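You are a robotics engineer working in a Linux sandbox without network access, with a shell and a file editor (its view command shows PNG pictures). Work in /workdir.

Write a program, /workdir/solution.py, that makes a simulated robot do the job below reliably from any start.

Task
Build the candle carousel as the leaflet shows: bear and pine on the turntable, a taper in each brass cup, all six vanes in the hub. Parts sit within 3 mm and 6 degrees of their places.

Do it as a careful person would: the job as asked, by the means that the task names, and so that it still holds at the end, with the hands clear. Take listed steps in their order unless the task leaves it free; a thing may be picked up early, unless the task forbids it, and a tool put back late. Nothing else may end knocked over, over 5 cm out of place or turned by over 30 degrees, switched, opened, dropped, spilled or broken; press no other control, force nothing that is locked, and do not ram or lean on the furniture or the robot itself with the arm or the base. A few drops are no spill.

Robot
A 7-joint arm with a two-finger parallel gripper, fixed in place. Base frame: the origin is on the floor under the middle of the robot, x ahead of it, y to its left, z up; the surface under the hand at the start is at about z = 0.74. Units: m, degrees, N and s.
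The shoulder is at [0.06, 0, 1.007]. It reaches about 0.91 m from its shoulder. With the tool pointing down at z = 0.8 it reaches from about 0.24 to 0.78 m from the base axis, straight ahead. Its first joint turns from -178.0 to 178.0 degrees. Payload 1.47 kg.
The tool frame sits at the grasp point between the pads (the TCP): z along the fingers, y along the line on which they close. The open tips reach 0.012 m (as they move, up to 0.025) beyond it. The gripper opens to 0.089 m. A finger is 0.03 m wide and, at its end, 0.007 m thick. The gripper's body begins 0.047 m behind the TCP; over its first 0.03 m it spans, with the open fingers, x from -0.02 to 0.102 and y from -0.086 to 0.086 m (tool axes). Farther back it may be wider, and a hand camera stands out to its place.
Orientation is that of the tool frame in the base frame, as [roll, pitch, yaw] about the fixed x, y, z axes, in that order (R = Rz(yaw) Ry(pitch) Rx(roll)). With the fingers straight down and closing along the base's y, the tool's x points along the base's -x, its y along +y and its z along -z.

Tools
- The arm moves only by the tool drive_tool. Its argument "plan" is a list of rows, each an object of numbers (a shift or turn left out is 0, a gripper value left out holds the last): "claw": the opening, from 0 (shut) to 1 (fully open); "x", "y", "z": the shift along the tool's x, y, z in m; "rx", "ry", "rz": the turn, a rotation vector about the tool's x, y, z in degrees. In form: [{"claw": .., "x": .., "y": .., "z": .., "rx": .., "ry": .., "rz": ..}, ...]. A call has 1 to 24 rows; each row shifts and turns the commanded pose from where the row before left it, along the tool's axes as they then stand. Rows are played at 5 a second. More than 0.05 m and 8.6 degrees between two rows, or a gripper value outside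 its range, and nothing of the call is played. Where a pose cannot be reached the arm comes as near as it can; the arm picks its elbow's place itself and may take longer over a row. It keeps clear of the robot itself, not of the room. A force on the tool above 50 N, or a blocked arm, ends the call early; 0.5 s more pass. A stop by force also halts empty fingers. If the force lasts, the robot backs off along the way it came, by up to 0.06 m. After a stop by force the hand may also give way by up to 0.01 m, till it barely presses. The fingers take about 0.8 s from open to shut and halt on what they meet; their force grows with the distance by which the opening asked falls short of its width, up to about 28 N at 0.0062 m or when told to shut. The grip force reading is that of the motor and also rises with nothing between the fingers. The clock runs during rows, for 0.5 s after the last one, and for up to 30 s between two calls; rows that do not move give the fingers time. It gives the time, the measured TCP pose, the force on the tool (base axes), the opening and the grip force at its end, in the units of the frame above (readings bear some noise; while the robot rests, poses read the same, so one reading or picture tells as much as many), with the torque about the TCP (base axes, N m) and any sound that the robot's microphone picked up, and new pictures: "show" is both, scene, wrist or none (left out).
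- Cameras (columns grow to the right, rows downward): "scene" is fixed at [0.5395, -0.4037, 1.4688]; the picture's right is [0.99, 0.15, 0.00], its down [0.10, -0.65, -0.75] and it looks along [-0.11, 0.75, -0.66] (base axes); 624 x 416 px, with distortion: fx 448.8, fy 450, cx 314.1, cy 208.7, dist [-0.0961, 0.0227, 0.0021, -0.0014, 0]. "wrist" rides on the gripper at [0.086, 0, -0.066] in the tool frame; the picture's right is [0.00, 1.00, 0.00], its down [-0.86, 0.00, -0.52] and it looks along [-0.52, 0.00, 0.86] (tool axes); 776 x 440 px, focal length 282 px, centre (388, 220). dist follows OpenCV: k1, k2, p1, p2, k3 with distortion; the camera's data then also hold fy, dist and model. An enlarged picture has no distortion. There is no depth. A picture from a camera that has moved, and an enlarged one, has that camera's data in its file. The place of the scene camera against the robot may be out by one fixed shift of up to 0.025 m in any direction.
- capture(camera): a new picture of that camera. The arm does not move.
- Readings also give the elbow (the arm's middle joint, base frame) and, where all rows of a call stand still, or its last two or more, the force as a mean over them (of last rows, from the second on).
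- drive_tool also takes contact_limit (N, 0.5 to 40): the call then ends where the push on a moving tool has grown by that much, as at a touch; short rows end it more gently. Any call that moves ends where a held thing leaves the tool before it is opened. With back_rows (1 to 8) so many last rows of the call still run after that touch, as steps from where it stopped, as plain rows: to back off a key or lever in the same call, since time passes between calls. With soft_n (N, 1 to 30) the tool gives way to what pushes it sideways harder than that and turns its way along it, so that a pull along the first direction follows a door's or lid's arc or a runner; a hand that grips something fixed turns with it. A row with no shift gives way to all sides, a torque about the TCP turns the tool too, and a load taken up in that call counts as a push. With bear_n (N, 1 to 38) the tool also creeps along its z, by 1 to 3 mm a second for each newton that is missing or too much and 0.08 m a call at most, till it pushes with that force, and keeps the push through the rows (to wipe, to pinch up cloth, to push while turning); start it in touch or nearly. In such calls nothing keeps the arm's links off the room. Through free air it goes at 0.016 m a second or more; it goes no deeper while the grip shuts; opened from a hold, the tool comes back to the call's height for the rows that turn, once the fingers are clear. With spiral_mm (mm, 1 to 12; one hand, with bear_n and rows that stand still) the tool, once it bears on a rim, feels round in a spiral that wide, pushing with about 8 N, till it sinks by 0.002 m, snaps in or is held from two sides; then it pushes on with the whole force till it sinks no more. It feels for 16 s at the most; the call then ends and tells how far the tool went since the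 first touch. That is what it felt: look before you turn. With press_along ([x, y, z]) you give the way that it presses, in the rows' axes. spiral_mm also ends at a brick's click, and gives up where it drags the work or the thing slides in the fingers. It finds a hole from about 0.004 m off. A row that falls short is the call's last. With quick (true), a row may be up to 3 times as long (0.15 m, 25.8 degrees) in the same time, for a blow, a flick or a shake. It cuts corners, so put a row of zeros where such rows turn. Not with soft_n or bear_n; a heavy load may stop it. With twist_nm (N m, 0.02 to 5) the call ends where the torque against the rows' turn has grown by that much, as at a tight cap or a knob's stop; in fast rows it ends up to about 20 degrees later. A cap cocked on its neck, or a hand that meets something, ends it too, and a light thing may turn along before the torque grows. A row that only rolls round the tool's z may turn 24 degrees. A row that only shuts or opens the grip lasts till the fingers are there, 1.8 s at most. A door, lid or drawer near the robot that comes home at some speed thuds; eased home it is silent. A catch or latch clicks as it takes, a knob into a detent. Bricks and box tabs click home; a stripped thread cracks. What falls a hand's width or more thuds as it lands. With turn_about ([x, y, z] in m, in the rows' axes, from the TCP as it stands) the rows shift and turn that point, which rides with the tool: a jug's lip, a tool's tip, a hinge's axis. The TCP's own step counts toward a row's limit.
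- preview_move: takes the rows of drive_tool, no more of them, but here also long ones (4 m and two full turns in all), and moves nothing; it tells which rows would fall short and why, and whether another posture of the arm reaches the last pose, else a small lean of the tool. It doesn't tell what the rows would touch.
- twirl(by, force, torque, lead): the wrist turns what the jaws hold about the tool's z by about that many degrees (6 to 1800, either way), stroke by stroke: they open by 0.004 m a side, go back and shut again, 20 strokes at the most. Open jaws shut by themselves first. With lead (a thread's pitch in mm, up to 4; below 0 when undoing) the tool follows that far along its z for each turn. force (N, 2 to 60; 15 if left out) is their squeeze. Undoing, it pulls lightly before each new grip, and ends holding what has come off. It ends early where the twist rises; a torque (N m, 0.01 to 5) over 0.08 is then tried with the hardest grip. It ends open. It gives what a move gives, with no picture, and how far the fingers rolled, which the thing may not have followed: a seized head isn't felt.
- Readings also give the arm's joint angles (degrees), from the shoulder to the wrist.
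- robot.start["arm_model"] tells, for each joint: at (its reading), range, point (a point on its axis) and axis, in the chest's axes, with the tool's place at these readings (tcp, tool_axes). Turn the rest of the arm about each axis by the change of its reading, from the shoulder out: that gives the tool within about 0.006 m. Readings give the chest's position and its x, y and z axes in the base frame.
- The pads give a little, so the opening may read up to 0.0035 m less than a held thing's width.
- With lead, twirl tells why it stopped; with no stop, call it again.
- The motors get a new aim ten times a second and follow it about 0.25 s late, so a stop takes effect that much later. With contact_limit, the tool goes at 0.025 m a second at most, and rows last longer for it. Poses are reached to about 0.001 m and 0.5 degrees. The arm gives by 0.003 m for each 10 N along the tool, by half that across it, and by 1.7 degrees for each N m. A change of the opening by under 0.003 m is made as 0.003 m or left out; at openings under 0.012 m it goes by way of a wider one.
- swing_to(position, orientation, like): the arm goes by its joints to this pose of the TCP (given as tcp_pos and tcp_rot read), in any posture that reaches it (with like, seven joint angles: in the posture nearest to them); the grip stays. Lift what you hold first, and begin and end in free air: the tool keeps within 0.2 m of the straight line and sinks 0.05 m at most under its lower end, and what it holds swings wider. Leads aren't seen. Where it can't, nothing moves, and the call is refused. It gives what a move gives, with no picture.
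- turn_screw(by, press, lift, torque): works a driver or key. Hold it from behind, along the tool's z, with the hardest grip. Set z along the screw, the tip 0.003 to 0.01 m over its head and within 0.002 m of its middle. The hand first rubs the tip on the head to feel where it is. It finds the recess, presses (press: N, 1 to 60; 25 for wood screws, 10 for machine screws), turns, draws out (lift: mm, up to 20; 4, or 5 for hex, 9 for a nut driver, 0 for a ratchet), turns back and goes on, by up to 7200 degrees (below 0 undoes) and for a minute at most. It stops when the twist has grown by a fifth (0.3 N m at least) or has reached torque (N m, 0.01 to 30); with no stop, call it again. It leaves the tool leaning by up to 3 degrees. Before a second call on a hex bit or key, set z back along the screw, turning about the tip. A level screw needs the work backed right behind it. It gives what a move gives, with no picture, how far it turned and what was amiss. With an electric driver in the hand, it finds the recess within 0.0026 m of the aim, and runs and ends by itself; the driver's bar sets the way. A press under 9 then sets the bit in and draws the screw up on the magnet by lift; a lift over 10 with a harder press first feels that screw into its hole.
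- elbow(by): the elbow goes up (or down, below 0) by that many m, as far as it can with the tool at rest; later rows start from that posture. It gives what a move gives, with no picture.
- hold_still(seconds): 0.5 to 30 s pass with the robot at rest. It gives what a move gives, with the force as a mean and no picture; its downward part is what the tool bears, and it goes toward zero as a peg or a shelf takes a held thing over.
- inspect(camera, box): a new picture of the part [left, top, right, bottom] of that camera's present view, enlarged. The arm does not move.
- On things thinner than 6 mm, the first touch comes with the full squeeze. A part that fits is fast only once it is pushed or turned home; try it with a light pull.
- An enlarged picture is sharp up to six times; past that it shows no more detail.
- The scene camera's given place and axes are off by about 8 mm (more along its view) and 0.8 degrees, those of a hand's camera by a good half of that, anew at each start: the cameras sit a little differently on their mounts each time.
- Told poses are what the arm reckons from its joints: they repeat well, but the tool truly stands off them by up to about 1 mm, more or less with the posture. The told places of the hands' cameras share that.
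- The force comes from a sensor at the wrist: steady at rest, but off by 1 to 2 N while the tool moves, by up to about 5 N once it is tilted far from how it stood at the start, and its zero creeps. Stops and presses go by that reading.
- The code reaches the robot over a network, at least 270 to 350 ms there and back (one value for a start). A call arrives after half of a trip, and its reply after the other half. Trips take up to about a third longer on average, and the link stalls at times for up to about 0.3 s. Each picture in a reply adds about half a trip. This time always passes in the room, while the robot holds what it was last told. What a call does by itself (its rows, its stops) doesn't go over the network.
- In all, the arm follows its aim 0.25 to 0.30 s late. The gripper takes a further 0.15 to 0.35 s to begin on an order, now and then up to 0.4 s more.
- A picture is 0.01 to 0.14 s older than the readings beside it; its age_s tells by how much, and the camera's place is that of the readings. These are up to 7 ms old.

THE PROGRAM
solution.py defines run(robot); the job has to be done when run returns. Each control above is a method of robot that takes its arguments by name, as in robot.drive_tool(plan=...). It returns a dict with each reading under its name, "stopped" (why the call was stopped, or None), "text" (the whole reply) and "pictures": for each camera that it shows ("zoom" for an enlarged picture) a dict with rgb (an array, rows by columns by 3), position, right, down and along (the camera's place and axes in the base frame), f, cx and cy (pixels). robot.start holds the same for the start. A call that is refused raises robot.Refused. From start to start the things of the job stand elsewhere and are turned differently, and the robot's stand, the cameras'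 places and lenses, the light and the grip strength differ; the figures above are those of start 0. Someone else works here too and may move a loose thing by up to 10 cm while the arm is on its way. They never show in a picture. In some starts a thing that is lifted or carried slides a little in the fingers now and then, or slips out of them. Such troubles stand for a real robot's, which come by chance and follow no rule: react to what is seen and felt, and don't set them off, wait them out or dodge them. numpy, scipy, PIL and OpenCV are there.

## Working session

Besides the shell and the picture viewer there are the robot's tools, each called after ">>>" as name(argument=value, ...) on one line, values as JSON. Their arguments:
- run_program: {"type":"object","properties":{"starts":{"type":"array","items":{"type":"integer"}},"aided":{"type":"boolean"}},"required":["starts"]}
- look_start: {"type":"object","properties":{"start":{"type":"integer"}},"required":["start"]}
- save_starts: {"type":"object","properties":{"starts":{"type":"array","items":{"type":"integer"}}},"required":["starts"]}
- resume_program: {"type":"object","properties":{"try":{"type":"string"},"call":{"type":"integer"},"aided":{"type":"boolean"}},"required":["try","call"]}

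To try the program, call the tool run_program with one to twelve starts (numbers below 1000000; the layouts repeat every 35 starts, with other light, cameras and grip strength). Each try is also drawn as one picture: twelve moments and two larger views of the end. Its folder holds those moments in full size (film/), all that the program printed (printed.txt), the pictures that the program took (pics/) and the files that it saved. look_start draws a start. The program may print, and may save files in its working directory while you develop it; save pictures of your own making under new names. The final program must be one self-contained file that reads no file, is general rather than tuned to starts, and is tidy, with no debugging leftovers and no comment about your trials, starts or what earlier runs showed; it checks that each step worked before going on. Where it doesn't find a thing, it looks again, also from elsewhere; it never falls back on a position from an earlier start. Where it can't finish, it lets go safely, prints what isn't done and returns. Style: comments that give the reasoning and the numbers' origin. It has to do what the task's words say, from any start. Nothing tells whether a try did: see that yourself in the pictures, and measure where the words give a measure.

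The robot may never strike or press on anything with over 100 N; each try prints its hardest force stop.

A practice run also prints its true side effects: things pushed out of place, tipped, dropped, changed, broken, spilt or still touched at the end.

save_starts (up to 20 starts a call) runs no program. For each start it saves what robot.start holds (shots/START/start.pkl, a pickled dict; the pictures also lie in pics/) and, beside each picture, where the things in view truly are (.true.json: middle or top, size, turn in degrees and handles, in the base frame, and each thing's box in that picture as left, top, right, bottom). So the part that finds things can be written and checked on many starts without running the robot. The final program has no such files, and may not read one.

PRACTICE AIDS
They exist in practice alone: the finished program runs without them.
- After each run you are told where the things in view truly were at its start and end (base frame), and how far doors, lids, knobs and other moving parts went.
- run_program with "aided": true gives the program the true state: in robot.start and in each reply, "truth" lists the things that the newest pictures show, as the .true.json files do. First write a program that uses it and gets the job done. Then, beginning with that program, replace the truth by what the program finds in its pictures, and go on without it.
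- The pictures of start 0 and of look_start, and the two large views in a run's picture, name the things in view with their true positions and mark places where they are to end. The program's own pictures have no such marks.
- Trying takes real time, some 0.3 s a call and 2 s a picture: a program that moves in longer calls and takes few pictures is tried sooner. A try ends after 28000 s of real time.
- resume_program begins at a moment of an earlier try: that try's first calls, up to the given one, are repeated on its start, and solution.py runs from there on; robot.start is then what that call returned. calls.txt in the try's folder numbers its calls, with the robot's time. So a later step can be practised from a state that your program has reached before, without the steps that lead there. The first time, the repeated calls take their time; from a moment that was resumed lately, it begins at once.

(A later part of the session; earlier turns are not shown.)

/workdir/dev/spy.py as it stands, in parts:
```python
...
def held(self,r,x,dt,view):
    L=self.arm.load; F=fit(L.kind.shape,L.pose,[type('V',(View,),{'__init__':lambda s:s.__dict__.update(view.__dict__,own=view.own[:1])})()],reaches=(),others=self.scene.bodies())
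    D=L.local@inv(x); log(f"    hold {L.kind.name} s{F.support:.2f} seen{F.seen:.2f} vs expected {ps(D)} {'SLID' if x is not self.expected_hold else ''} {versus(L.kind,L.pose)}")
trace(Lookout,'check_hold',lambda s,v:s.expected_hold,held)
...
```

```bash
cd /workdir && grep -v '^      #' runs/019_start109/log.txt | grep -nE 'STEP|plan|lowered|PRINT|built|put_down' | sed -e 's/  */ /g' | cut -c1-170 | sed -n 30,140p
```

```text
146:STEP taper t 353.5 call 192
147: plan taper cost 0.8 5.2s grasp [-0.0, -0.0, 75.0] [180.0, 0.0, 160.0] w18.0 seat [423.7, -69.0, 764.4] [-0.0, -0.0, 92.3]
148: plan taper cost 0.8 5.2s grasp [-0.0, 0.0, 75.0] [180.0, 0.0, 80.0] w18.0 seat [423.7, -69.0, 764.4] [-0.0, 0.0, 122.3]
154: plan taper cost 0.8 5.2s grasp [-0.0, -0.0, 75.0] [180.0, 0.0, 160.0] w18.0 seat [423.7, -69.0, 764.4] [-0.0, -0.0, 92.3]
158: plan taper cost 0.6 0.6s grasp [-0.1, 0.1, 79.4] [179.9, -2.1, 160.0] w18.1 seat [417.2, 94.1, 764.5] [-0.0, -0.0, 62.3]
174: lowered: touched True short [-0.4 0. 10.1]
178: lowered: touched True short [-0.2 0.9 9.6]
182: lowered: touched True short [-0.8 0.6 14. ]
186: lowered: touched False short [-1.4 -0.4 0.6]
189: built 19s cpu
190:STEP taper t 462.7 call 249
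191: plan taper cost 0.8 4.6s grasp [-0.0, 0.0, 75.0] [180.0, 0.0, 80.0] w18.0 seat [424.6, -69.4, 764.5] [0.1, -0.0, 122.3]
195: plan taper cost 0.8 4.7s grasp [0.0, -0.0, 75.0] [-180.0, 0.0, -160.0] w18.0 seat [424.6, -69.4, 764.5] [-0.0, 0.1, 2.3]
199: plan taper cost 0.6 0.3s grasp [-0.2, 0.0, 79.6] [179.8, -1.7, -160.0] w17.5 seat [424.6, -69.4, 764.5] [-0.0, 0.1, 2.3]
215: lowered: touched False short [0.8 0.2 0.2]
218: built 15s cpu
219:STEP hub t 534.6 call 285
220: plan hub cost 1.7 8.9s grasp [0.0, 0.0, 24.5] [180.0, 0.0, 0.0] w56.4 seat [468.4, 14.2, 902.5] [-0.1, -0.2, -147.7]
226: plan hub cost 1.7 5.3s grasp [0.0, 0.0, 24.5] [180.0, 0.0, -20.0] w56.4 seat [468.4, 14.2, 902.5] [0.1, -0.2, 152.3]
230: plan hub cost 0.1 0.1s grasp [0.0, -0.0, 24.2] [180.0, 1.3, -20.1] w56.7 seat [468.4, 14.2, 902.5] [0.1, 0.2, 32.3]
242: lowered: touched True short [ 0.7 -0.1 3.3]
245: built 16s cpu
246:STEP vane t 596.9 call 315
247: plan vane cost 1.8 5.1s grasp [20.0, -3.4, 30.1] [172.0, 0.0, -180.0] w9.4 seat [466.0, 33.0, 920.6] [-0.5, -0.1, 91.5]
248: plan vane cost 10.7 4.7s grasp [17.0, -11.3, 24.0] [147.7, 6.8, 175.7] w13.0 TABLE [316.0, 386.1, 752.5] [-32.0, 8.7, -32.5]
249: plan vane cost 2.5 2.0s grasp [20.0, 0.0, 28.8] [-180.0, 0.0, -180.0] w7.8 seat [482.7, 23.9, 920.7] [-0.1, -0.5, 31.5]
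250: plan vane cost 1.6 1.9s grasp [20.0, 0.0, 30.3] [-180.0, 0.0, -180.0] w7.8 seat [482.7, 23.9, 920.7] [-0.1, -0.5, 31.5]
251: plan vane cost 3.5 2.0s grasp [10.6, 0.0, 30.0] [-180.0, 8.0, -180.0] w7.8 seat [450.2, 3.9, 920.4] [0.1, 0.5, -148.5]
252: plan vane cost inf 3.4s
256: plan vane cost 1.3 1.7s grasp [20.0, 0.0, 30.3] [-180.0, 0.0, -180.0] w7.8 seat [482.7, 23.9, 920.7] [-0.1, -0.5, 31.5]
260: plan vane cost 0.0 0.0s grasp [19.6, 0.1, 31.8] [179.9, -0.7, 179.8] w8.1 seat [482.7, 23.9, 920.7] [-0.1, -0.5, 31.5]
273: lowered: touched True short [ 1.4 -0.1 4. ]
276: built 23s cpu
277:STEP vane t 677.7 call 347
278: plan vane cost 1.3 1.3s grasp [20.0, 0.0, 30.3] [-180.0, 0.0, -180.0] w7.8 seat [469.8, -4.3, 922.4] [-4.7, -2.7, -87.8]
279: plan vane cost 10.7 4.4s grasp [17.0, -11.3, 24.0] [147.7, 6.8, 175.7] w13.0 TABLE [316.0, 386.1, 752.5] [-32.0, 8.7, -32.5]
280: plan vane cost 1.9 1.5s grasp [20.0, 0.0, 30.3] [-180.0, 0.0, -180.0] w7.8 seat [469.8, -4.3, 922.4] [-4.7, -2.7, -87.8]
281: plan vane cost 3.3 1.2s grasp [10.6, 0.0, 30.0] [-180.0, 8.0, -180.0] w7.8 seat [452.2, 23.7, 922.4] [4.7, -2.7, 152.0]
282: plan vane cost inf 0.1s
286: plan vane cost 1.3 1.3s grasp [20.0, 0.0, 30.3] [-180.0, 0.0, -180.0] w7.8 seat [469.8, -4.3, 922.4] [-4.7, -2.7, -87.8]
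290: plan vane cost 0.5 0.1s grasp [20.0, 0.1, 29.4] [179.9, 0.1, 179.7] w8.1 seat [469.8, -4.3, 922.4] [-4.7, -2.7, -87.8]
303: lowered: touched False short [0.4 0.2 1.7]
306: built 12s cpu
307:STEP vane t 740.4 call 381
308: plan vane cost 10.7 5.1s grasp [17.0, -11.3, 24.0] [147.7, 6.8, 175.7] w13.0 TABLE [336.0, 386.1, 752.5] [-32.0, 8.7, -32.5]
309: plan vane cost 2.5 1.6s grasp [14.0, 0.0, 30.3] [-180.0, 0.0, -180.0] w7.8 seat [451.3, 21.9, 923.2] [-0.3, -5.0, 151.7]
310: plan vane cost 3.3 1.0s grasp [10.6, 0.0, 30.0] [-180.0, 8.0, -180.0] w7.8 seat [451.3, 21.9, 923.2] [-0.3, -5.0, 151.7]
311: plan vane cost inf 0.1s
315: plan vane cost 2.5 1.6s grasp [14.0, 0.0, 30.3] [-180.0, 0.0, -180.0] w7.8 seat [451.3, 21.9, 923.2] [-0.3, -5.0, 151.7]
319: plan vane cost 0.9 0.0s grasp [14.0, 0.0, 29.4] [-180.0, 0.1, 179.9] w8.1 seat [451.3, 21.9, 923.2] [-0.3, -5.0, 151.7]
332: lowered: touched False short [-0.3 0.7 0.6]
335: built 12s cpu
336:STEP vane t 803.7 call 416
337: plan vane cost 10.7 6.2s grasp [17.0, -11.3, 24.0] [147.7, 6.8, 175.7] w13.0 TABLE [336.0, 386.1, 752.5] [-32.0, 8.7, -32.5]
338: plan vane cost 3.5 1.5s grasp [10.6, 0.0, 30.0] [-180.0, 8.0, -180.0] w7.8 seat [450.5, 4.8, 920.6] [0.3, 0.1, -149.3]
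339: plan vane cost inf 0.1s
342: plan vane cost 3.0 1.7s grasp [10.6, 0.0, 30.0] [-180.0, 8.0, -180.0] w7.8 seat [450.5, 4.8, 920.6] [0.3, 0.1, -149.3]
346: plan vane cost 1.6 0.1s grasp [10.7, 0.1, 30.2] [179.5, 8.7, 179.6] w8.1 seat [450.5, 4.8, 920.6] [0.3, 0.1, -149.3]
359: lowered: touched True short [ 0.6 -0.1 2.9]
362: built 12s cpu
363:STEP vane t 860.4 call 446
364: plan vane cost 10.7 5.6s grasp [17.0, -11.3, 24.0] [147.7, 6.8, 175.7] w13.0 TABLE [336.0, 386.1, 752.5] [-32.0, 8.7, -32.5]
365: plan vane cost inf 0.1s
368: plan vane cost 10.7 5.9s grasp [17.0, -11.3, 24.0] [147.7, 6.8, 175.7] w13.0 TABLE [336.0, 386.1, 752.5] [-32.0, 8.7, -32.5]
372: plan vane cost 2.1 0.1s grasp [17.0, 0.1, 29.3] [179.8, 7.1, 179.8] w8.1 seat [483.6, 4.8, 920.6] [0.3, -0.1, -29.0]
385: lowered: touched True short [ 0.3 0.1 17.9]
389: lowered: touched True short [ 0.8 -0.2 17.1]
393: lowered: touched True short [ 0.4 -0.4 16.2]
397: lowered: touched True short [ 0.8 -0.1 17.8]
401: lowered: touched True short [ 1.2 -0.4 17. ]
405: lowered: touched True short [ 0.7 -0.4 16.1]
408:PRINT Setback: the vane does not go into its seat. t 957.8 call 504
409: plan vane cost 8.8 1.4s grasp [17.4, 0.1, 27.7] [179.8, 7.2, 179.8] w8.1 TABLE [335.6, 385.4, 753.1] [-22.9, 8.5, -31.1]
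410: put_down
438:STEP vane t 1088.1 call 564
439: plan vane cost 3.0 1.0s grasp [20.0, -3.4, 30.1] [172.0, 0.0, -180.0] w9.4 seat [465.7, 33.2, 921.0] [-0.3, 0.2, 92.8]
440: plan vane cost 1.7 1.8s grasp [20.0, -3.4, 30.1] [172.0, 0.0, -180.0] w9.4 seat [465.7, 33.2, 921.0] [-0.3, 0.2, 92.8]
444: plan vane cost 1.8 1.6s grasp [20.0, -3.4, 30.1] [172.0, 0.0, -180.0] w9.4 seat [465.7, 33.2, 921.0] [-0.3, 0.2, 92.8]
448: plan vane cost 0.3 0.0s grasp [20.1, 0.1, 30.9] [179.8, -1.0, 179.8] w8.4 seat [465.7, 33.2, 921.0] [-0.3, 0.2, 92.8]
461: lowered: touched True short [ 0.7 -0.3 17.9]
465: lowered: touched True short [ 0.2 0.2 11.4]
469: lowered: touched True short [ 0.6 -0.3 17.7]
473: lowered: touched True short [ 0.7 0.2 16. ]
477: lowered: touched True short [ 1.2 0.2 16. ]
481: lowered: touched True short [ 1.5 -0.3 2.6]
484: built 8s cpu
485:STEP vane t 1191.3 call 629
486: plan vane cost 5.7 1.8s grasp [10.6, 0.0, 30.0] [180.0, -8.0, 0.0] w7.8 seat [484.5, 5.0, 920.9] [-0.1, 0.0, -28.1]
490: plan vane cost 4.6 1.9s grasp [20.0, 0.0, 30.3] [180.0, 0.0, 0.0] w7.8 seat [484.5, 5.0, 920.9] [-0.1, 0.0, -28.1]
494: plan vane cost 0.0 0.1s grasp [20.4, -0.1, 30.7] [179.7, -0.4, -0.3] w8.1 seat [484.5, 5.0, 920.9] [-0.1, 0.0, -28.1]
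511: plan vane cost 0.0 0.1s grasp [20.4, -0.2, 30.8] [179.6, -0.4, -0.3] w8.1 seat [484.3, 6.7, 920.9] [-0.2, -0.2, -23.7]
528: plan vane cost 0.2 0.1s grasp [20.3, -0.2, 30.2] [179.6, -0.7, -0.3] w8.1 seat [484.6, 6.9, 920.9] [-0.2, -0.3, -21.0]
542: plan vane cost 0.2 0.1s grasp [20.3, -0.2, 30.2] [179.6, -0.7, -0.3] w8.1 seat [485.8, 16.2, 920.8] [-0.2, -0.1, 7.3]
556: lowered: touched True short [ 1.8 1. 17. ]
559:PRINT Setback: the seat of the vane has moved. t 1264.7 call 680
560: plan vane cost 8.6 1.3s grasp [20.1, -0.1, 31.4] [179.5, -2.0, -0.4] w8.1 TABLE [336.0, 386.1, 752.5] [-32.0, 8.7, -32.5]
561: put_down
571:PRINT Setback: the bear is not where it was. t 1351.8 call 730
582:PRINT Setback: the hub is not where it was. t 1428.9 call 774
590:PRINT Setback: a vane is no longer where it was. t 1504.7 call 815
598:PRINT Setback: a vane is no longer where it was. t 1569.4 call 856
606:PRINT Setback: a vane is no longer where it was. t 1639.0 call 899
614:PRINT Setback: a vane is no longer where it was. t 1704.5 call 941
622:PRINT Setback: a vane is no longer where it was. t 1763.6 call 977
630:PRINT Setback: a vane is no longer where it was. t 1835.2 call 1020
638:PRINT Setback: a vane is no longer where it was. t 1902.4 call 1062
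646:PRINT Setback: a vane is no longer where it was. t 1965.8 call 1102
654:PRINT Setback: a vane is no longer where it was. t 2038.4 call 1145
655:PRINT Not built in: bear, hub, vane. t 2043.3 call 1148
```

```bash
cd /workdir && grep -v '^      #' runs/019_start109/log.txt | sed -e 's/  */ /g' -e 's/vs expected//' | cut -c1-170 | sed -n '158,189p;363,408p'
```

```text
 plan taper cost 0.6 0.6s grasp [-0.1, 0.1, 79.4] [179.9, -2.1, 160.0] w18.1 seat [417.2, 94.1, 764.5] [-0.0, -0.0, 62.3]
 approach
 find_carousel
 hold taper s0.51 seen0.83  [-0.5, -0.1, 5.5] [0.4, -2.4, -0.0] TRUTH d[ 1.4 2.2 -5. ] yaw 0 tilt 0/2
 refit base s0.72 seen0.8/1 moved [ 1. -0. -0.] 0.1deg TRUTH d[-0.5 1.4 -0. ] yaw 0 tilt 0/0 0.0s
 refit turntable s0.74 seen0.8/1 moved [ 0.1 -0.1 0.1] 2.1deg misfit 0.3mm 0.2deg TRUTH d[-0.1 0.8 0. ] yaw -0 tilt 0/0 0.0s
 hold taper s0.48 seen0.76  [-0.2, -0.1, 2.8] [0.3, -1.4, -0.0] TRUTH d[ 0.8 1.7 -2.3] yaw 0 tilt 1/2
 refit base s0.72 seen0.7/1 moved [ 0. -0. -0.] 0.1deg TRUTH d[-0.5 1.4 -0.1] yaw 0 tilt 0/0 0.0s
 hold taper s0.51 seen0.81  [-0.4, -0.1, 5.1] [0.3, -2.1, -0.0] TRUTH d[ 1.1 1.4 -5.5] yaw 0 tilt 0/1
 refit base s0.73 seen1.4/2 moved [ 0.3 0. -0. ] 0.0deg TRUTH d[-0.2 1.4 -0.1] yaw 0 tilt 0/0 0.1s
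 hold taper s0.45 seen0.83  [-0.4, -0.1, 4.5] [0.4, -1.9, -0.0] TRUTH d[ 1. 1.6 -4.6] yaw 0 tilt 0/2
 refit base s0.70 seen2.1/3 moved [ 0.2 0. -0. ] 0.0deg TRUTH d[ 0. 1.5 -0.2] yaw 0 tilt 0/0 0.1s
 hold taper s0.50 seen0.73  [-0.2, -0.0, 3.6] [0.0, -1.7, -0.0] TRUTH d[ 0.8 2. -3.3] yaw 0 tilt 0/1
 refit base s0.69 seen2.7/4 moved [0.1 0. 0. ] 0.0deg TRUTH d[ 0.2 1.5 -0.2] yaw 0 tilt 0/0 0.1s
 insert
 settled [-0.7 -0.2 0.3] 0.3deg
 lowered: touched True short [-0.4 0. 10.1]
 hold taper s0.46 seen0.77  [-0.5, -0.0, 5.7] [-0.0, -2.4, -0.0] TRUTH d[ 1.4 1.7 -5.9] yaw 0 tilt 1/1
 refit base s0.67 seen0.6/1 moved [-0.4 -0.3 0.1] 0.4deg TRUTH d[ 0.8 1.2 -0.1] yaw 1 tilt 0/0 0.0s
 settled [-0.3 -1.1 0.9] 0.2deg
 lowered: touched True short [-0.2 0.9 9.6]
 hold taper s0.48 seen0.71  [-0.2, -0.0, 3.1] [0.0, -1.5, -0.0] TRUTH d[ 0.8 2.1 -3. ] yaw -0 tilt 1/2
 refit base s0.71 seen0.6/1 moved [-0.3 -0.1 -0. ] 0.2deg TRUTH d[ 0.5 1.1 -0.1] yaw 1 tilt 0/0 0.0s
 settled [-0.6 0.1 0.3] 0.2deg
 lowered: touched True short [-0.8 0.6 14. ]
 hold taper s0.53 seen0.73  [-0.2, -0.0, 3.5] [-0.0, -1.7, 0.0] TRUTH d[ 0.5 1.5 -3.3] yaw -0 tilt 0/1
 refit base s0.70 seen0.6/1 moved [0.2 0.1 0. ] 0.1deg TRUTH d[ 0.7 1.2 -0.1] yaw 1 tilt 0/0 0.0s
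 settled [ 0.2 0.4 -0.6] 0.3deg
 lowered: touched False short [-1.4 -0.4 0.6]
 refit base s0.77 seen0.5/1 moved [-0.3 -0.2 -0. ] 0.5deg TRUTH d[ 0.4 1. -0.1] yaw -1 tilt 0/0 0.0s
 refit taper s0.70 seen0.7/1 moved [-0.3 -0.4 -0. ] 0.7deg misfit 0.5mm 0.7deg TRUTH d[ 0.5 1.8 -0.1] yaw 0 tilt 1/0 0.0s
 built 19s cpu
STEP vane t 860.4 call 446
 plan vane cost 10.7 5.6s grasp [17.0, -11.3, 24.0] [147.7, 6.8, 175.7] w13.0 TABLE [336.0, 386.1, 752.5] [-32.0, 8.7, -32.5]
 plan vane cost inf 0.1s
 study vane [589.4, -105.9, 753.5] [-33.1, 8.8, -89.8]
 refit vane s0.86 seen3.5/4 moved [-0.6 -0.1 -0.4] 2.0deg TRUTH d[-1.2 1.8 0.3] yaw 1 tilt 32/33 0.1s
 plan vane cost 10.7 5.9s grasp [17.0, -11.3, 24.0] [147.7, 6.8, 175.7] w13.0 TABLE [336.0, 386.1, 752.5] [-32.0, 8.7, -32.5]
 take
 refit vane s0.82 seen4.3/5 moved [ 0.2 -0.1 0.3] 0.3deg TRUTH d[-1.2 1.7 0.4] yaw 0 tilt 32/33 0.1s
 hold vane s0.51 seen0.47  [-0.1, -0.1, 1.8] [0.2, -0.9, -0.2] TRUTH d[-0.2 1.3 -3.5] yaw 1 tilt 8/4
 plan vane cost 2.1 0.1s grasp [17.0, 0.1, 29.3] [179.8, 7.1, 179.8] w8.1 seat [483.6, 4.8, 920.6] [0.3, -0.1, -29.0]
 approach
 find_carousel
 hold vane s0.58 seen0.43  [-0.0, -0.2, -0.1] [0.2, -1.1, -0.1] TRUTH d[-0.8 1.2 -1.5] yaw -0 tilt 0/5
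 refit base s0.75 seen0.4/1 moved [-0.3 -0.3 -0. ] 0.0deg TRUTH d[-1.1 1.5 -0.1] yaw 1 tilt 0/0 0.0s
 refit turntable s0.74 seen0.4/1 moved [-0.1 0.1 0. ] 0.3deg misfit 0.3mm 0.0deg TRUTH d[-1.1 0.8 -0. ] yaw 1 tilt 0/0 0.0s
 refit hub s0.62 seen0.7/1 moved [ 1. -0. -0.] 0.7deg misfit 0.5mm 0.4deg TRUTH d[-0.5 0.7 -0.5] yaw 0 tilt 0/0 0.2s
 hold vane s0.54 seen0.49  [0.0, -0.1, 0.1] [0.2, -0.7, -0.2] TRUTH d[-0.8 1.3 -1.9] yaw -0 tilt 0/5
 refit hub s0.65 seen0.7/1 moved [-0. -0. 0.] 0.3deg misfit 0.4mm 0.5deg TRUTH d[-0.5 0.7 -0.5] yaw 1 tilt 1/0 0.0s
 hold vane s0.56 seen0.50  [0.0, -0.1, 0.1] [0.1, -0.6, -0.2] TRUTH d[-1.3 1.1 -1.7] yaw -0 tilt 1/4
 refit hub s0.67 seen1.4/2 moved [0. 0. 0.] 0.3deg misfit 0.4mm 0.8deg TRUTH d[-0.5 0.7 -0.5] yaw 1 tilt 1/0 0.1s
 insert
 settled [-0.6 -0.9 -0.1] 0.2deg
 lowered: touched True short [ 0.3 0.1 17.9]
 hold vane s0.56 seen0.48  [0.0, -0.1, 0.3] [0.2, -1.2, -0.2] TRUTH d[-0.8 1.1 -1.3] yaw 0 tilt 0/4
 refit hub s0.65 seen0.7/1 moved [-0.2 -0.2 -0. ] 0.3deg misfit 0.3mm 0.5deg TRUTH d[ 0.3 0.5 -0.5] yaw -0 tilt 1/0 0.2s
 settled [ 0. -0.2 -0.1] 0.3deg
 lowered: touched True short [ 0.8 -0.2 17.1]
 hold vane s0.62 seen0.43  [0.1, -0.2, 1.5] [0.2, 0.1, -0.1] TRUTH d[-1.3 1.3 -3.5] yaw 0 tilt 2/4
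 refit hub s0.67 seen0.7/1 moved [ 0. 0.2 -0.1] 0.8deg misfit 0.2mm 0.6deg TRUTH d[ 0.3 0.7 -0.6] yaw 0 tilt 1/0 0.0s
 settled [ 0.8 -0.6 -0.4] 0.4deg
 lowered: touched True short [ 0.4 -0.4 16.2]
 hold vane s0.56 seen0.49  [0.0, -0.1, 0.1] [0.1, -0.7, -0.3] TRUTH d[-1.1 1.3 -2. ] yaw 0 tilt 0/5
 refit hub s0.69 seen0.7/1 moved [-0.1 -0.2 0. ] 0.0deg misfit 0.2mm 0.6deg TRUTH d[ 0.2 0.5 -0.6] yaw 0 tilt 1/0 0.0s
 settled [ 0.2 -0.5 0.5] 0.1deg
 lowered: touched True short [ 0.8 -0.1 17.8]
 hold vane s0.57 seen0.48  [0.0, -0.1, 0.2] [0.2, -0.9, -0.3] TRUTH d[-0.3 1.4 -1.7] yaw 0 tilt 0/4
 refit hub s0.66 seen0.7/1 moved [ 0.1 -0.1 0. ] 0.9deg misfit 0.4mm 0.6deg TRUTH d[ 0.3 0.4 -0.5] yaw 0 tilt 1/0 0.0s
 settled [-0.1 -0.1 0. ] 0.4deg
 lowered: touched True short [ 1.2 -0.4 17. ]
 hold vane s0.62 seen0.46  [0.1, -0.1, 1.6] [0.2, 0.2, -0.2] TRUTH d[-1.6 1.6 -3.8] yaw 0 tilt 2/4
 refit hub s0.65 seen0.7/1 moved [-0.2 0.1 -0.1] 0.2deg misfit 0.2mm 0.6deg TRUTH d[ 0.1 0.5 -0.6] yaw 1 tilt 1/0 0.2s
 settled [0.2 0.1 0.2] 0.2deg
 lowered: touched True short [ 0.7 -0.4 16.1]
 hold vane s0.58 seen0.47  [0.0, -0.1, 0.2] [0.2, -0.8, -0.2] TRUTH d[-0.3 0.7 -1.5] yaw 0 tilt 0/5
 refit hub s0.66 seen0.7/1 moved [ 0.3 -0.2 0.1] 0.2deg misfit 0.5mm 0.6deg TRUTH d[ 0.4 0.3 -0.5] yaw 1 tilt 1/0 0.0s
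PRINT Setback: the vane does not go into its seat. t 957.8 call 504
```

```bash
cd /workdir && cat dev/ov.py; ls runs/019_start109 runs/019_start109/pics | head -20; cat runs/019_start109/printed.txt | tail -30 | cut -c1-250
```

```text
# ov.py run cols n1 n2 ... -> v.jpg overlay of the program's model on its pictures
from lib import *
K={k.name:k for k in KINDS}
def shots(run):
    A=pickle.load(open(f'/workdir/runs/{run}/shots.pkl','rb')); files=sorted(glob.glob(f'/workdir/runs/{run}/pics/*_zoom.png'),key=lambda f:int(os.path.basename(f).split('_')[0]))
    for s,f in zip(A[::-1],files[::-1]): s['file']=f
    return {s['n']:s for s in A}
def view_of(run,s):
    lens=Lens(); lens.correction=s['lens']; lens.table_hue=s['hue']; T=s['told']
    rgb=cv2.imread(s['file'])[:,:,::-1].copy()
    return View(dict(rgb=rgb,f=s['f'],cx=s['centre'][0]+.5,cy=s['centre'][1]+.5,right=T[:3,0],down=T[:3,1],along=T[:3,2],position=T[:3,3]),s['opening'],lens)
def scene_of(s):
    S=Scene(); S.things=[Thing(K[n],T) for n,T,_ in s['things']]; S.outline=s['outline']; S.strangers=s['strangers']; return S
if __name__=='__main__':
    run=sys.argv[1]; A=shots(run); ims=[]; cols=int(sys.argv[2])
    for n in sys.argv[3:]:
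        raw=n.endswith('r'); s=A[int(n.strip('r'))]; v=view_of(run,s); B=scene_of(s).bodies()
        if s['load']: B.append((K[s['load'][0]].shape,v.tool@s['load'][2]))
        im=v.rgb[:,:,::-1].copy()
        if not raw:
            for b in B: overlay(v,[b],im,[x for x in B if x is not b])
        ims.append(im if cols<=2 else cv2.resize(im,None,fx=2/cols,fy=2/cols,interpolation=cv2.INTER_AREA))
    mont(ims,cols,'v.jpg')
runs/019_start109:
calls.txt
film
film.png
log.txt
pics
printed.txt
shots.pkl
solution.py

runs/019_start109/pics:
000_scene.json
000_scene.png
000_wrist.json
000_wrist.png
009_zoom.json
009_zoom.png
011_zoom.json
011_zoom.png
014_zoom.json
Not built in: bear, hub, vane.
```

```bash
cd /workdir && awk '/^STEP vane t 860.4/,/PRINT/' runs/019_start109/log.txt | sed -n '28,62p' | sed -e 's/  */ /g' | cut -c1-210
```

```text
 hold vane s0.51 seen0.47 vs expected [-0.1, -0.1, 1.8] [0.2, -0.9, -0.2] TRUTH d[-0.2 1.3 -3.5] yaw 1 tilt 8/4
 plan vane cost 2.1 0.1s grasp [17.0, 0.1, 29.3] [179.8, 7.1, 179.8] w8.1 seat [483.6, 4.8, 920.6] [0.3, -0.1, -29.0]
 approach
 #466 swing t907.0 n0 [0.5926, -0.129, 1.006] [179.1, -1.3, 90.4] w0.0081 F[0.1, 0.5, -0.1] q[-17, 14, 3, 94, 1, 72, -105] ''
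 #467 swing t909.7 n0 [0.4985, -0.0037, 1.0015] [179.8, 7.1, 150.6] w0.0081 F[0.1, 0.9, -0.5] q[1, -12, 0, 126, -4, 60, -148] ''
 find_carousel
 #468 inspect [0, 0, 776, 440]
 hold vane s0.58 seen0.43 vs expected [-0.0, -0.2, -0.1] [0.2, -1.1, -0.1] TRUTH d[-0.8 1.2 -1.5] yaw -0 tilt 0/5
 refit base s0.75 seen0.4/1 moved [-0.3 -0.3 -0. ] 0.0deg TRUTH d[-1.1 1.5 -0.1] yaw 1 tilt 0/0 0.0s
 refit turntable s0.74 seen0.4/1 moved [-0.1 0.1 0. ] 0.3deg misfit 0.3mm 0.0deg TRUTH d[-1.1 0.8 -0. ] yaw 1 tilt 0/0 0.0s
 refit hub s0.62 seen0.7/1 moved [ 1. -0. -0.] 0.7deg misfit 0.5mm 0.4deg TRUTH d[-0.5 0.7 -0.5] yaw 0 tilt 0/0 0.2s
 #469 inspect [52, 44, 718, 422]
 hold vane s0.54 seen0.49 vs expected [0.0, -0.1, 0.1] [0.2, -0.7, -0.2] TRUTH d[-0.8 1.3 -1.9] yaw -0 tilt 0/5
 refit hub s0.65 seen0.7/1 moved [-0. -0. 0.] 0.3deg misfit 0.4mm 0.5deg TRUTH d[-0.5 0.7 -0.5] yaw 1 tilt 1/0 0.0s
 #470 drive t913.6 n8 [0.5004, -0.0053, 0.97] [-179.9, 6.5, 150.6] w0.0081 F[-0.1, 0.5, -0.1] q[1, -10, 0, 128, -4, 56, -148] ''
 #471 inspect [67, 57, 705, 419]
 hold vane s0.56 seen0.50 vs expected [0.0, -0.1, 0.1] [0.1, -0.6, -0.2] TRUTH d[-1.3 1.1 -1.7] yaw -0 tilt 1/4
 refit hub s0.67 seen1.4/2 moved [0. 0. 0.] 0.3deg misfit 0.4mm 0.8deg TRUTH d[-0.5 0.7 -0.5] yaw 1 tilt 1/0 0.1s
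 insert
 #472 drive t916.5 n3 [0.5006, -0.0055, 0.9635] [-179.9, 6.5, 150.6] w0.0081 F[0.5, 0.3, 1.9] q[1, -9, 0, 129, -4, 55, -148] ''
 #473 drive t917.7 n2 [0.5001, -0.0047, 0.9634] [-179.9, 6.6, 150.7] w0.0081 F[1.4, -0.2, 2.3] q[1, -9, 0, 129, -4, 55, -148] ''
 #474 drive t918.9 n2 [0.5001, -0.0047, 0.9634] [-179.9, 6.5, 150.7] w0.0081 F[0.8, 0.2, 2.5] q[1, -9, 0, 129, -4, 55, -148] ''
 #475 drive t920.2 n2 [0.4996, -0.0061, 0.9629] [-179.9, 6.5, 150.2] w0.0081 F[0.8, 0.7, 2.5] q[1, -9, 0, 129, -4, 55, -147] ''
 settled [-0.6 -0.9 -0.1] 0.2deg
 #476 drive t921.8 n13 [0.5001, -0.0058, 0.9629] [-179.9, 6.5, 150.2] w0.0081 F[0.5, 0.4, 1.7] q[1, -9, 0, 129, -4, 55, -147] ''
 lowered: touched True short [ 0.3 0.1 17.9]
 #477 drive t923.3 n3 [0.5001, -0.0055, 0.97] [-179.9, 6.5, 150.2] w0.0081 F[0.2, 0.5, -0.4] q[1, -10, 0, 128, -4, 56, -147] ''
 #478 inspect [68, 58, 704, 419]
 hold vane s0.56 seen0.48 vs expected [0.0, -0.1, 0.3] [0.2, -1.2, -0.2] TRUTH d[-0.8 1.1 -1.3] yaw 0 tilt 0/4
 refit hub s0.65 seen0.7/1 moved [-0.2 -0.2 -0. ] 0.3deg misfit 0.3mm 0.5deg TRUTH d[ 0.3 0.5 -0.5] yaw -0 tilt 1/0 0.2s
 #479 drive t925.5 n3 [0.4999, -0.0052, 0.964] [179.9, 6.0, 150.2] w0.0081 F[0.0, 0.6, -0.2] q[1, -9, 0, 129, -4, 55, -148] ''
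 settled [ 0. -0.2 -0.1] 0.3deg
 #480 drive t927.1 n13 [0.5006, -0.0051, 0.9632] [179.9, 6.0, 150.2] w0.0081 F[0.1, 0.3, 1.4] q[1, -9, 0, 129, -4, 55, -148] ''
 lowered: touched True short [ 0.8 -0.2 17.1]
 #481 drive t928.6 n3 [0.5001, -0.0048, 0.9712] [179.9, 6.0, 150.2] w0.0081 F[0.0, 0.5, -0.2] q[1, -10, 0, 128, -4, 56, -148] ''
```

```bash
cd /workdir && dev/py ov.py 019_start109 2 471 471r 465 465r
```

```text
(no output)
```

View /workdir/dev/v.jpg

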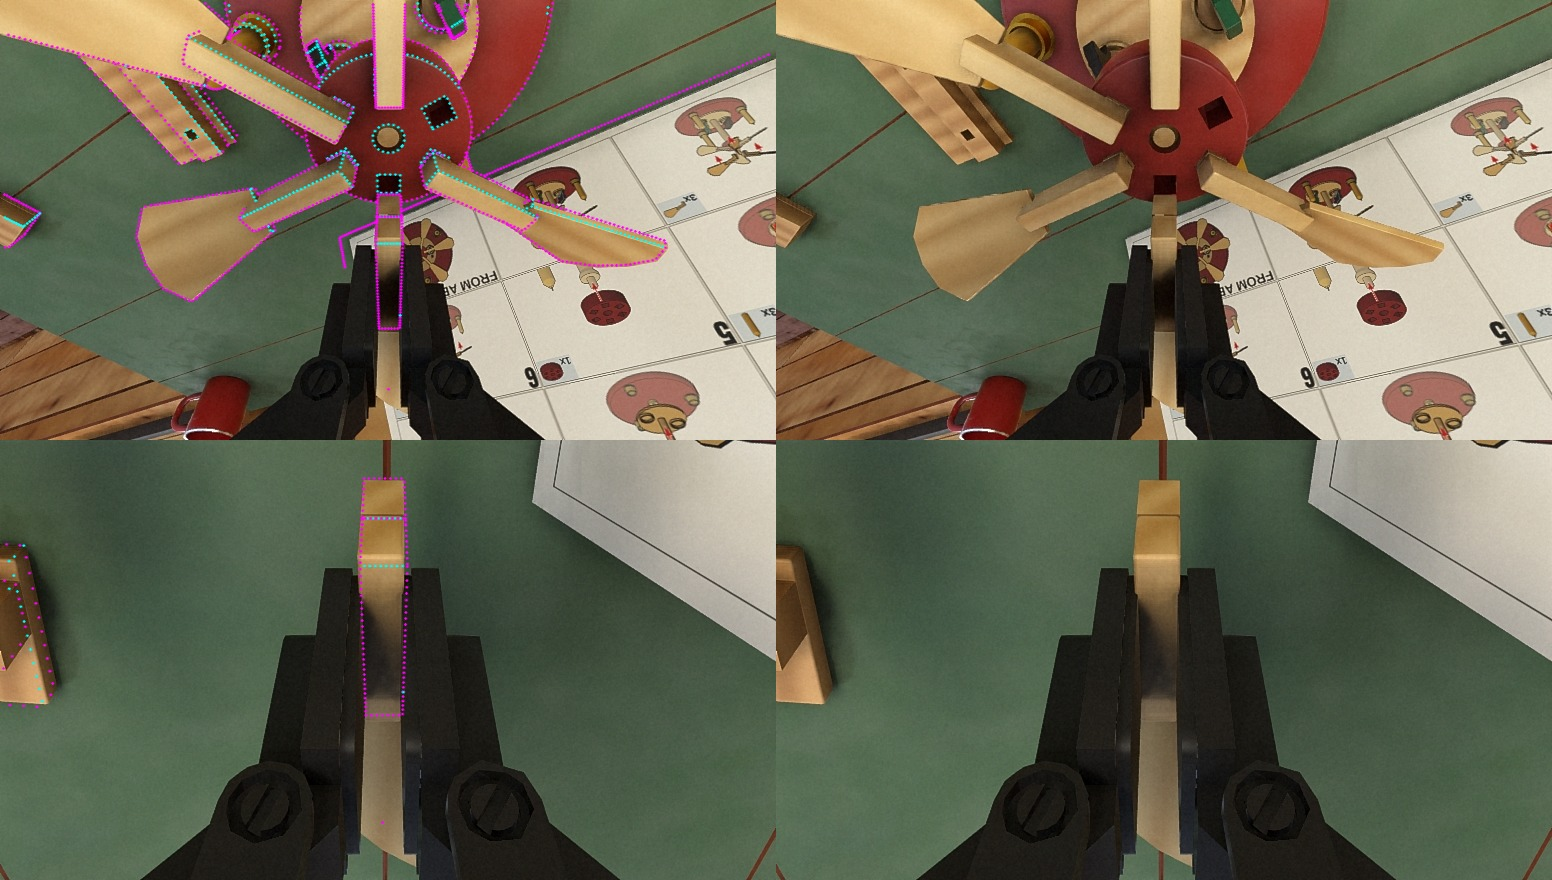

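```bash
cd /workdir && grep -v '^      #' runs/019_start109/log.txt | sed -e 's/  */ /g' -e 's/vs expected//' | cut -c1-170 | sed -n '438,562p'
```

```text
STEP vane t 1088.1 call 564
 plan vane cost 3.0 1.0s grasp [20.0, -3.4, 30.1] [172.0, 0.0, -180.0] w9.4 seat [465.7, 33.2, 921.0] [-0.3, 0.2, 92.8]
 plan vane cost 1.7 1.8s grasp [20.0, -3.4, 30.1] [172.0, 0.0, -180.0] w9.4 seat [465.7, 33.2, 921.0] [-0.3, 0.2, 92.8]
 study vane [373.9, 237.0, 754.2] [-2.2, 0.2, -159.2]
 refit vane s0.75 seen3.3/4 moved [0.2 0.5 0.9] 0.8deg TRUTH d[0.1 1. 1. ] yaw 1 tilt 3/2 0.1s
 refit vane holder s0.68 seen1.8/4 moved [-0.7 0.9 0.3] 0.1deg TRUTH d[-0.3 0.9 0.2] yaw 1 tilt 0/0 0.1s
 plan vane cost 1.8 1.6s grasp [20.0, -3.4, 30.1] [172.0, 0.0, -180.0] w9.4 seat [465.7, 33.2, 921.0] [-0.3, 0.2, 92.8]
 take
 refit vane s0.74 seen4.0/5 moved [-0.1 0.1 0.3] 0.3deg TRUTH d[0. 1.1 1.3] yaw 1 tilt 2/2 0.1s
 hold vane s0.49 seen0.42  [-0.2, -0.1, 0.6] [0.2, -1.0, -0.2] TRUTH d[ 0.2 -0.2 1.1] yaw 0 tilt 6/2
 plan vane cost 0.3 0.0s grasp [20.1, 0.1, 30.9] [179.8, -1.0, 179.8] w8.4 seat [465.7, 33.2, 921.0] [-0.3, 0.2, 92.8]
 approach
 find_carousel
 hold vane s0.38 seen0.47  [-0.0, -0.1, -0.1] [0.3, 0.0, -0.0] TRUTH d[-0.6 -0.4 1.9] yaw -0 tilt 1/8
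 refit base s0.76 seen0.6/1 moved [ 0.1 -0.4 -0. ] 0.2deg TRUTH d[-0.5 1.6 0.4] yaw 1 tilt 0/0 0.0s
 refit turntable s0.82 seen0.3/1 moved [ 0.2 -0.1 -0.2] 0.3deg misfit 0.2mm 0.0deg TRUTH d[-0.4 0.8 0.4] yaw -0 tilt 0/0 0.0s
 refit hub s0.70 seen0.7/1 moved [0.4 0.9 0.1] 0.6deg misfit 0.9mm 0.1deg TRUTH d[ 0.4 1.7 -0.1] yaw 1 tilt 0/0 0.0s
 hold vane s0.37 seen0.48  [-0.0, -0.0, -0.3] [0.1, 0.1, -0.2] TRUTH d[-0.9 -0.5 1.3] yaw -0 tilt 1/8
 refit hub s0.75 seen0.7/1 moved [ 0. -0. 0.] 0.0deg misfit 0.8mm 0.1deg TRUTH d[ 0.4 1.7 -0. ] yaw 1 tilt 0/0 0.0s
 hold vane s0.38 seen0.47  [-0.1, -0.0, -0.9] [0.1, -0.5, -0.3] TRUTH d[-1.8 0.3 2.2] yaw -0 tilt 0/8
 refit hub s0.68 seen1.4/2 moved [-0.1 0.1 -0. ] 0.1deg misfit 0.9mm 0.2deg TRUTH d[ 0.3 1.8 -0.1] yaw 1 tilt 0/0 0.1s
 insert
 settled [0.3 0.3 0.4] 0.2deg
 lowered: touched True short [ 0.7 -0.3 17.9]
 hold vane s0.34 seen0.48  [-0.1, -0.1, 5.9] [0.2, 0.2, -0.2] TRUTH d[-1.2 -0.3 -4.9] yaw -0 tilt 1/8
 refit hub s0.62 seen0.7/1 moved [ 0.2 -0.2 -0. ] 0.1deg misfit 0.7mm 0.2deg TRUTH d[ 0.5 1.5 -0.1] yaw -0 tilt 0/0 0.2s
 settled [-0.2 -0.2 -0.2] 0.2deg
 lowered: touched True short [ 0.2 0.2 11.4]
 hold vane s0.35 seen0.48  [-0.1, -0.1, -0.8] [0.2, -0.4, -0.3] TRUTH d[-1.1 -0.7 1.8] yaw -0 tilt 0/7
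 refit hub s0.69 seen0.7/1 moved [ 0.1 -0.2 0. ] 0.3deg misfit 0.5mm 0.2deg TRUTH d[ 0.6 1.3 -0.1] yaw 1 tilt 0/0 0.0s
 settled [-0.1 -0.9 -0.2] 0.5deg
 lowered: touched True short [ 0.6 -0.3 17.7]
 hold vane s0.55 seen0.41  [-2.0, 0.0, 1.4] [2.1, 0.6, -1.0] SLID TRUTH d[-1.1 1.1 -0. ] yaw 1 tilt 2/7
 refit hub s0.66 seen0.7/1 moved [-0. -0. -0.] 0.1deg misfit 0.4mm 0.2deg TRUTH d[ 0.5 1.3 -0.1] yaw 1 tilt 0/0 0.0s
 settled [ 0.2 -0.2 -0.1] 0.3deg
 lowered: touched True short [ 0.7 0.2 16. ]
 hold vane s0.53 seen0.42  [-0.0, 0.0, -0.1] [-0.0, 0.2, -0.0] TRUTH d[-0.3 1.3 -0.7] yaw 1 tilt 0/5
 refit hub s0.65 seen0.7/1 moved [0. 0. 0.] 0.2deg misfit 0.4mm 0.1deg TRUTH d[ 0.5 1.3 -0.1] yaw 0 tilt 0/0 0.0s
 settled [-0.1 -0.3 -0.4] 0.3deg
 lowered: touched True short [ 1.2 0.2 16. ]
 hold vane s0.55 seen0.41  [0.0, 0.0, -0.0] [0.1, 0.0, 0.0] TRUTH d[-0.4 1.4 -0. ] yaw 1 tilt 0/5
 refit hub s0.65 seen0.7/1 moved [ 0.1 0. -0. ] 0.3deg misfit 0.5mm 0.1deg TRUTH d[ 0.7 1.3 -0.1] yaw 1 tilt 0/0 0.2s
 settled [ 0.4 -0.2 0. ] 0.3deg
 lowered: touched True short [ 1.5 -0.3 2.6]
 refit hub s0.70 seen0.7/1 moved [ 0. -0.3 0. ] 0.7deg misfit 0.2mm 0.1deg TRUTH d[-0.3 1. -0.1] yaw -0 tilt 0/0 0.0s
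 refit vane s0.80 seen0.7/1 moved [-0.2 0.4 -0.2] 3.1deg misfit 0.5mm 3.1deg TRUTH d[-0.1 1. -0.3] yaw 0 tilt 3/4 0.0s
 built 8s cpu
STEP vane t 1191.3 call 629
 plan vane cost 5.7 1.8s grasp [10.6, 0.0, 30.0] [180.0, -8.0, 0.0] w7.8 seat [484.5, 5.0, 920.9] [-0.1, 0.0, -28.1]
 study vane [334.7, 383.2, 750.0] [-31.7, 8.5, -29.9]
 refit vane s0.85 seen3.5/4 moved [0.7 0.1 2.4] 1.6deg TRUTH d[-0.3 1.3 -0.1] yaw 0 tilt 34/33 0.1s
 refit vane holder s0.00 seen0.0/4 moved [0. 0. 0.] 0.0deg TRUTH d[-0.3 0.9 0.2] yaw 1 tilt 0/0 0.0s
 plan vane cost 4.6 1.9s grasp [20.0, 0.0, 30.3] [180.0, 0.0, 0.0] w7.8 seat [484.5, 5.0, 920.9] [-0.1, 0.0, -28.1]
 take
 refit vane s0.81 seen4.4/5 moved [ 0. -0.1 0.3] 0.2deg TRUTH d[-0.2 1.2 0. ] yaw 0 tilt 34/33 0.1s
 hold vane s0.83 seen0.77  [-0.4, -0.1, -0.3] [0.3, -0.4, -0.3] TRUTH d[-1. 1.1 0. ] yaw 0 tilt 34/33
 plan vane cost 0.0 0.1s grasp [20.4, -0.1, 30.7] [179.7, -0.4, -0.3] w8.1 seat [484.5, 5.0, 920.9] [-0.1, 0.0, -28.1]
 approach
 find_carousel
 hold vane s0.77 seen0.74  [-0.3, -0.2, -0.1] [0.4, -0.4, -0.3] TRUTH d[-1.1 1.6 -0.5] yaw 1 tilt 0/0
 refit base s0.74 seen0.4/1 moved [-0.5 -0.2 -0. ] 0.2deg TRUTH d[-0.9 1.4 0.3] yaw 1 tilt 0/0 0.0s
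 refit turntable s0.75 seen0.1/1 moved [ 0. 0.2 -0.1] 0.8deg misfit 0.4mm 0.0deg TRUTH d[-0.9 0.7 0.3] yaw 0 tilt 0/0 0.0s
 refit hub s0.39 seen0.1/1 moved [-0.2 0.3 -0. ] 0.7deg misfit 0.2mm 0.1deg TRUTH d[-0.9 1.2 -0.2] yaw -0 tilt 0/0 0.1s
 hold vane s0.74 seen0.78  [-0.3, -0.1, -0.0] [0.3, -0.4, -0.4] TRUTH d[-0.1 1.6 -0.6] yaw 1 tilt 0/0
 refit hub s0.43 seen0.2/1 moved [-0.1 0.3 -0.1] 2.3deg misfit 0.4mm 0.4deg TRUTH d[-0.9 1.2 -0.2] yaw 3 tilt 0/0 0.2s
 hold vane s0.77 seen0.78  [-0.3, -0.1, -0.5] [0.4, -0.5, -0.3] TRUTH d[-0.7 1.8 -0.2] yaw 1 tilt 0/1
 refit hub s0.34 seen0.3/2 moved [-0.3 -0. 0.1] 0.9deg misfit 0.4mm 0.4deg TRUTH d[-1.2 1.2 -0.2] yaw 4 tilt 0/0 0.3s
 refit hub s0.30 seen0.1/1 moved [-0.6 -0.2 0.1] 0.2deg misfit 0.4mm 0.4deg TRUTH d[-1.5 1. -0.1] yaw 3 tilt 0/0 0.1s
 find_carousel
 hold vane s0.78 seen0.74  [-0.3, -0.2, -0.1] [0.4, -0.4, -0.3] TRUTH d[-0.9 1.6 -0.6] yaw 0 tilt 0/0
 refit base s0.74 seen0.4/1 moved [-0.3 0.1 -0. ] 0.1deg TRUTH d[-1.2 1.5 0.3] yaw 1 tilt 0/0 0.0s
 refit turntable s0.81 seen0.1/1 moved [-0. -0. 0.] 0.4deg misfit 0.3mm 0.0deg TRUTH d[-1.1 0.8 0.3] yaw 1 tilt 0/0 0.0s
 refit hub s0.52 seen0.2/1 moved [-0.1 0.1 0. ] 1.0deg misfit 0.5mm 0.3deg TRUTH d[-1.2 1.3 -0.2] yaw 4 tilt 0/0 0.2s
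 plan vane cost 0.0 0.1s grasp [20.4, -0.2, 30.8] [179.6, -0.4, -0.3] w8.1 seat [484.3, 6.7, 920.9] [-0.2, -0.2, -23.7]
 approach
 find_carousel
 hold vane s0.79 seen0.75  [-0.2, -0.2, -0.8] [0.4, -0.7, -0.3] TRUTH d[-0.3 1.5 0.1] yaw 0 tilt 0/1
 refit base s0.70 seen0.4/1 moved [ 0.1 -0.3 -0. ] 0.2deg TRUTH d[-1.1 1.1 0.3] yaw 1 tilt 0/0 0.0s
 refit turntable s0.79 seen0.2/1 moved [0. 0.1 0. ] 0.2deg misfit 0.4mm 0.0deg TRUTH d[-1. 0.5 0.3] yaw 1 tilt 0/0 0.0s
 refit hub s0.44 seen0.1/1 moved [-0. -0.2 -0. ] 0.5deg misfit 0.3mm 0.2deg TRUTH d[-1.1 0.9 -0.2] yaw 5 tilt 0/0 0.2s
 hold vane s0.74 seen0.77  [-0.4, -0.1, -0.2] [0.3, -0.4, -0.3] TRUTH d[-0.3 1.4 -0.3] yaw 0 tilt 1/1
 refit hub s0.48 seen0.1/1 moved [ 0.1 0. -0. ] 1.5deg misfit 0.3mm 0.3deg TRUTH d[-1.1 0.9 -0.2] yaw 6 tilt 0/0 0.2s
 hold vane s0.79 seen0.76  [-0.4, -0.2, -0.2] [0.4, -0.4, -0.3] TRUTH d[-0.2 1.8 -0.1] yaw 0 tilt 0/1
 refit hub s0.37 seen0.3/2 moved [-0.1 0.1 0. ] 1.0deg misfit 0.3mm 0.3deg TRUTH d[-1.2 1. -0.2] yaw 7 tilt 0/0 0.3s
 refit hub s0.30 seen0.1/1 moved [-0.2 0.1 0.1] 0.2deg misfit 0.3mm 0.3deg TRUTH d[-1.2 1. -0.1] yaw 6 tilt 0/0 0.2s
 find_carousel
 hold vane s0.78 seen0.75  [-0.2, -0.2, -0.8] [0.4, -0.7, -0.3] TRUTH d[-0.4 1. 0.3] yaw 1 tilt 0/1
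 refit base s0.66 seen0.4/1 moved [-0.1 -0.2 0. ] 0.1deg TRUTH d[-1.2 0.9 0.3] yaw 1 tilt 0/0 0.0s
 refit turntable s0.79 seen0.2/1 moved [-0. 0. 0.] 0.8deg misfit 0.4mm 0.0deg TRUTH d[-1.2 0.3 0.3] yaw 1 tilt 0/0 0.0s
 refit hub s0.39 seen0.1/1 moved [-0. 0.1 -0. ] 0.3deg misfit 0.3mm 0.3deg TRUTH d[-1.3 0.7 -0.2] yaw 7 tilt 0/0 0.2s
 plan vane cost 0.2 0.1s grasp [20.3, -0.2, 30.2] [179.6, -0.7, -0.3] w8.1 seat [484.6, 6.9, 920.9] [-0.2, -0.3, -21.0]
 approach
 find_carousel
 hold vane s0.77 seen0.74  [-0.3, -0.2, -0.2] [0.4, -0.4, -0.3] TRUTH d[-0.7 1. -0.4] yaw 0 tilt 0/1
 refit base s0.68 seen0.4/1 moved [ 0.1 0.2 -0. ] 0.2deg TRUTH d[-1.1 1.2 0.3] yaw 1 tilt 0/0 0.0s
 refit turntable s0.79 seen0.2/1 moved [ 0. -0. 0.] 0.2deg misfit 0.4mm 0.0deg TRUTH d[-1. 0.5 0.3] yaw 1 tilt 0/0 0.0s
 refit hub s0.38 seen0.1/1 moved [-0.1 0.1 0. ] 0.6deg misfit 0.3mm 0.3deg TRUTH d[-1.2 1. -0.2] yaw 6 tilt 0/0 0.1s
 hold vane s0.72 seen0.78  [-0.2, -0.1, -0.8] [0.3, -0.6, -0.4] TRUTH d[-0.9 1.9 0.1] yaw 0 tilt 0/1
 refit hub s0.49 seen0.2/1 moved [-0.1 0. 0. ] 28.9deg misfit 0.4mm 0.3deg TRUTH d[-1.2 0.9 -0.2] yaw -24 tilt 0/0 0.2s
 find_carousel
 hold vane s0.77 seen0.75  [-0.2, -0.2, -0.8] [0.4, -0.7, -0.3] TRUTH d[-0.9 1. 0.1] yaw 0 tilt 0/1
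 refit base s0.59 seen0.3/1 moved [ 0.1 -0.1 -0. ] 0.1deg TRUTH d[-1.1 1.1 0.2] yaw 1 tilt 0/0 0.3s
 refit turntable s0.61 seen0.1/1 moved [-0. -0.1 0. ] 0.3deg misfit 0.3mm 0.0deg TRUTH d[-1. 0.4 0.3] yaw 1 tilt 0/0 0.4s
 refit hub s0.09 seen0.1/1 moved [ 0.1 -0.4 0. ] 0.6deg misfit 0.4mm 0.3deg TRUTH d[-1. 0.3 -0.2] yaw -25 tilt 0/0 0.1s
 plan vane cost 0.2 0.1s grasp [20.3, -0.2, 30.2] [179.6, -0.7, -0.3] w8.1 seat [485.8, 16.2, 920.8] [-0.2, -0.1, 7.3]
 approach
 find_carousel
 hold vane s0.65 seen0.78  [-0.0, -0.1, 0.0] [0.2, -1.1, -0.2] TRUTH d[-0.5 1.2 -0.9] yaw 0 tilt 1/1
 refit base s0.57 seen0.4/1 moved [ 0.3 0.2 -0. ] 0.1deg TRUTH d[-0.7 1.3 0.2] yaw 1 tilt 0/0 0.3s
 refit turntable s0.62 seen0.1/1 moved [-0. -0.1 -0.2] 2.5deg misfit 0.3mm 0.0deg TRUTH d[-0.7 0.5 0.1] yaw -2 tilt 0/0 0.4s
 refit hub s0.41 seen0.2/1 moved [-0.3 0.1 0.1] 0.6deg misfit 0.6mm 0.2deg TRUTH d[-1.2 0.9 -0.3] yaw -27 tilt 0/0 0.2s
 hold vane s0.63 seen0.82  [0.0, -0.1, 0.2] [0.2, -1.2, -0.2] TRUTH d[-0.6 1. -1.3] yaw 0 tilt 1/1
 refit hub s0.43 seen0.1/1 moved [-0.1 -0.1 0. ] 1.3deg misfit 0.6mm 0.2deg TRUTH d[-1.3 0.8 -0.3] yaw -25 tilt 0/0 0.2s
 hold vane s0.78 seen0.77  [-0.3, -0.1, -0.6] [0.4, -0.4, -0.4] TRUTH d[-0.9 1.3 -0. ] yaw 1 tilt 1/2
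 refit hub s0.38 seen0.3/2 moved [ 0.2 0.1 -0. ] 0.4deg misfit 0.6mm 0.2deg TRUTH d[-2.1 -0.1 -1.3] yaw -26 tilt 0/4 0.3s
 refit hub s0.41 seen0.1/1 moved [ 0.3 0.2 -0. ] 0.3deg misfit 0.6mm 0.1deg TRUTH d[-1.9 0. -1.3] yaw -25 tilt 0/4 0.2s
 insert
 settled [-0. 0.1 7.6] 0.3deg
 lowered: touched True short [ 1.8 1. 17. ]
 hold vane s0.69 seen0.76  [-0.0, -0.1, 0.5] [0.5, -2.0, -0.5] TRUTH d[-1.5 1.5 -0.7] yaw 0 tilt 2/3
 refit hub s0.34 seen0.1/1 moved [-0.3 -0.1 0. ] 0.3deg misfit 0.6mm 0.1deg TRUTH d[-1.2 0.9 -0.3] yaw -28 tilt 0/0 0.2s
PRINT Setback: the seat of the vane has moved. t 1264.7 call 680
 plan vane cost 8.6 1.3s grasp [20.1, -0.1, 31.4] [179.5, -2.0, -0.4] w8.1 TABLE [336.0, 386.1, 752.5] [-32.0, 8.7, -32.5]
 put_down
SURVEY t 1286.6
```

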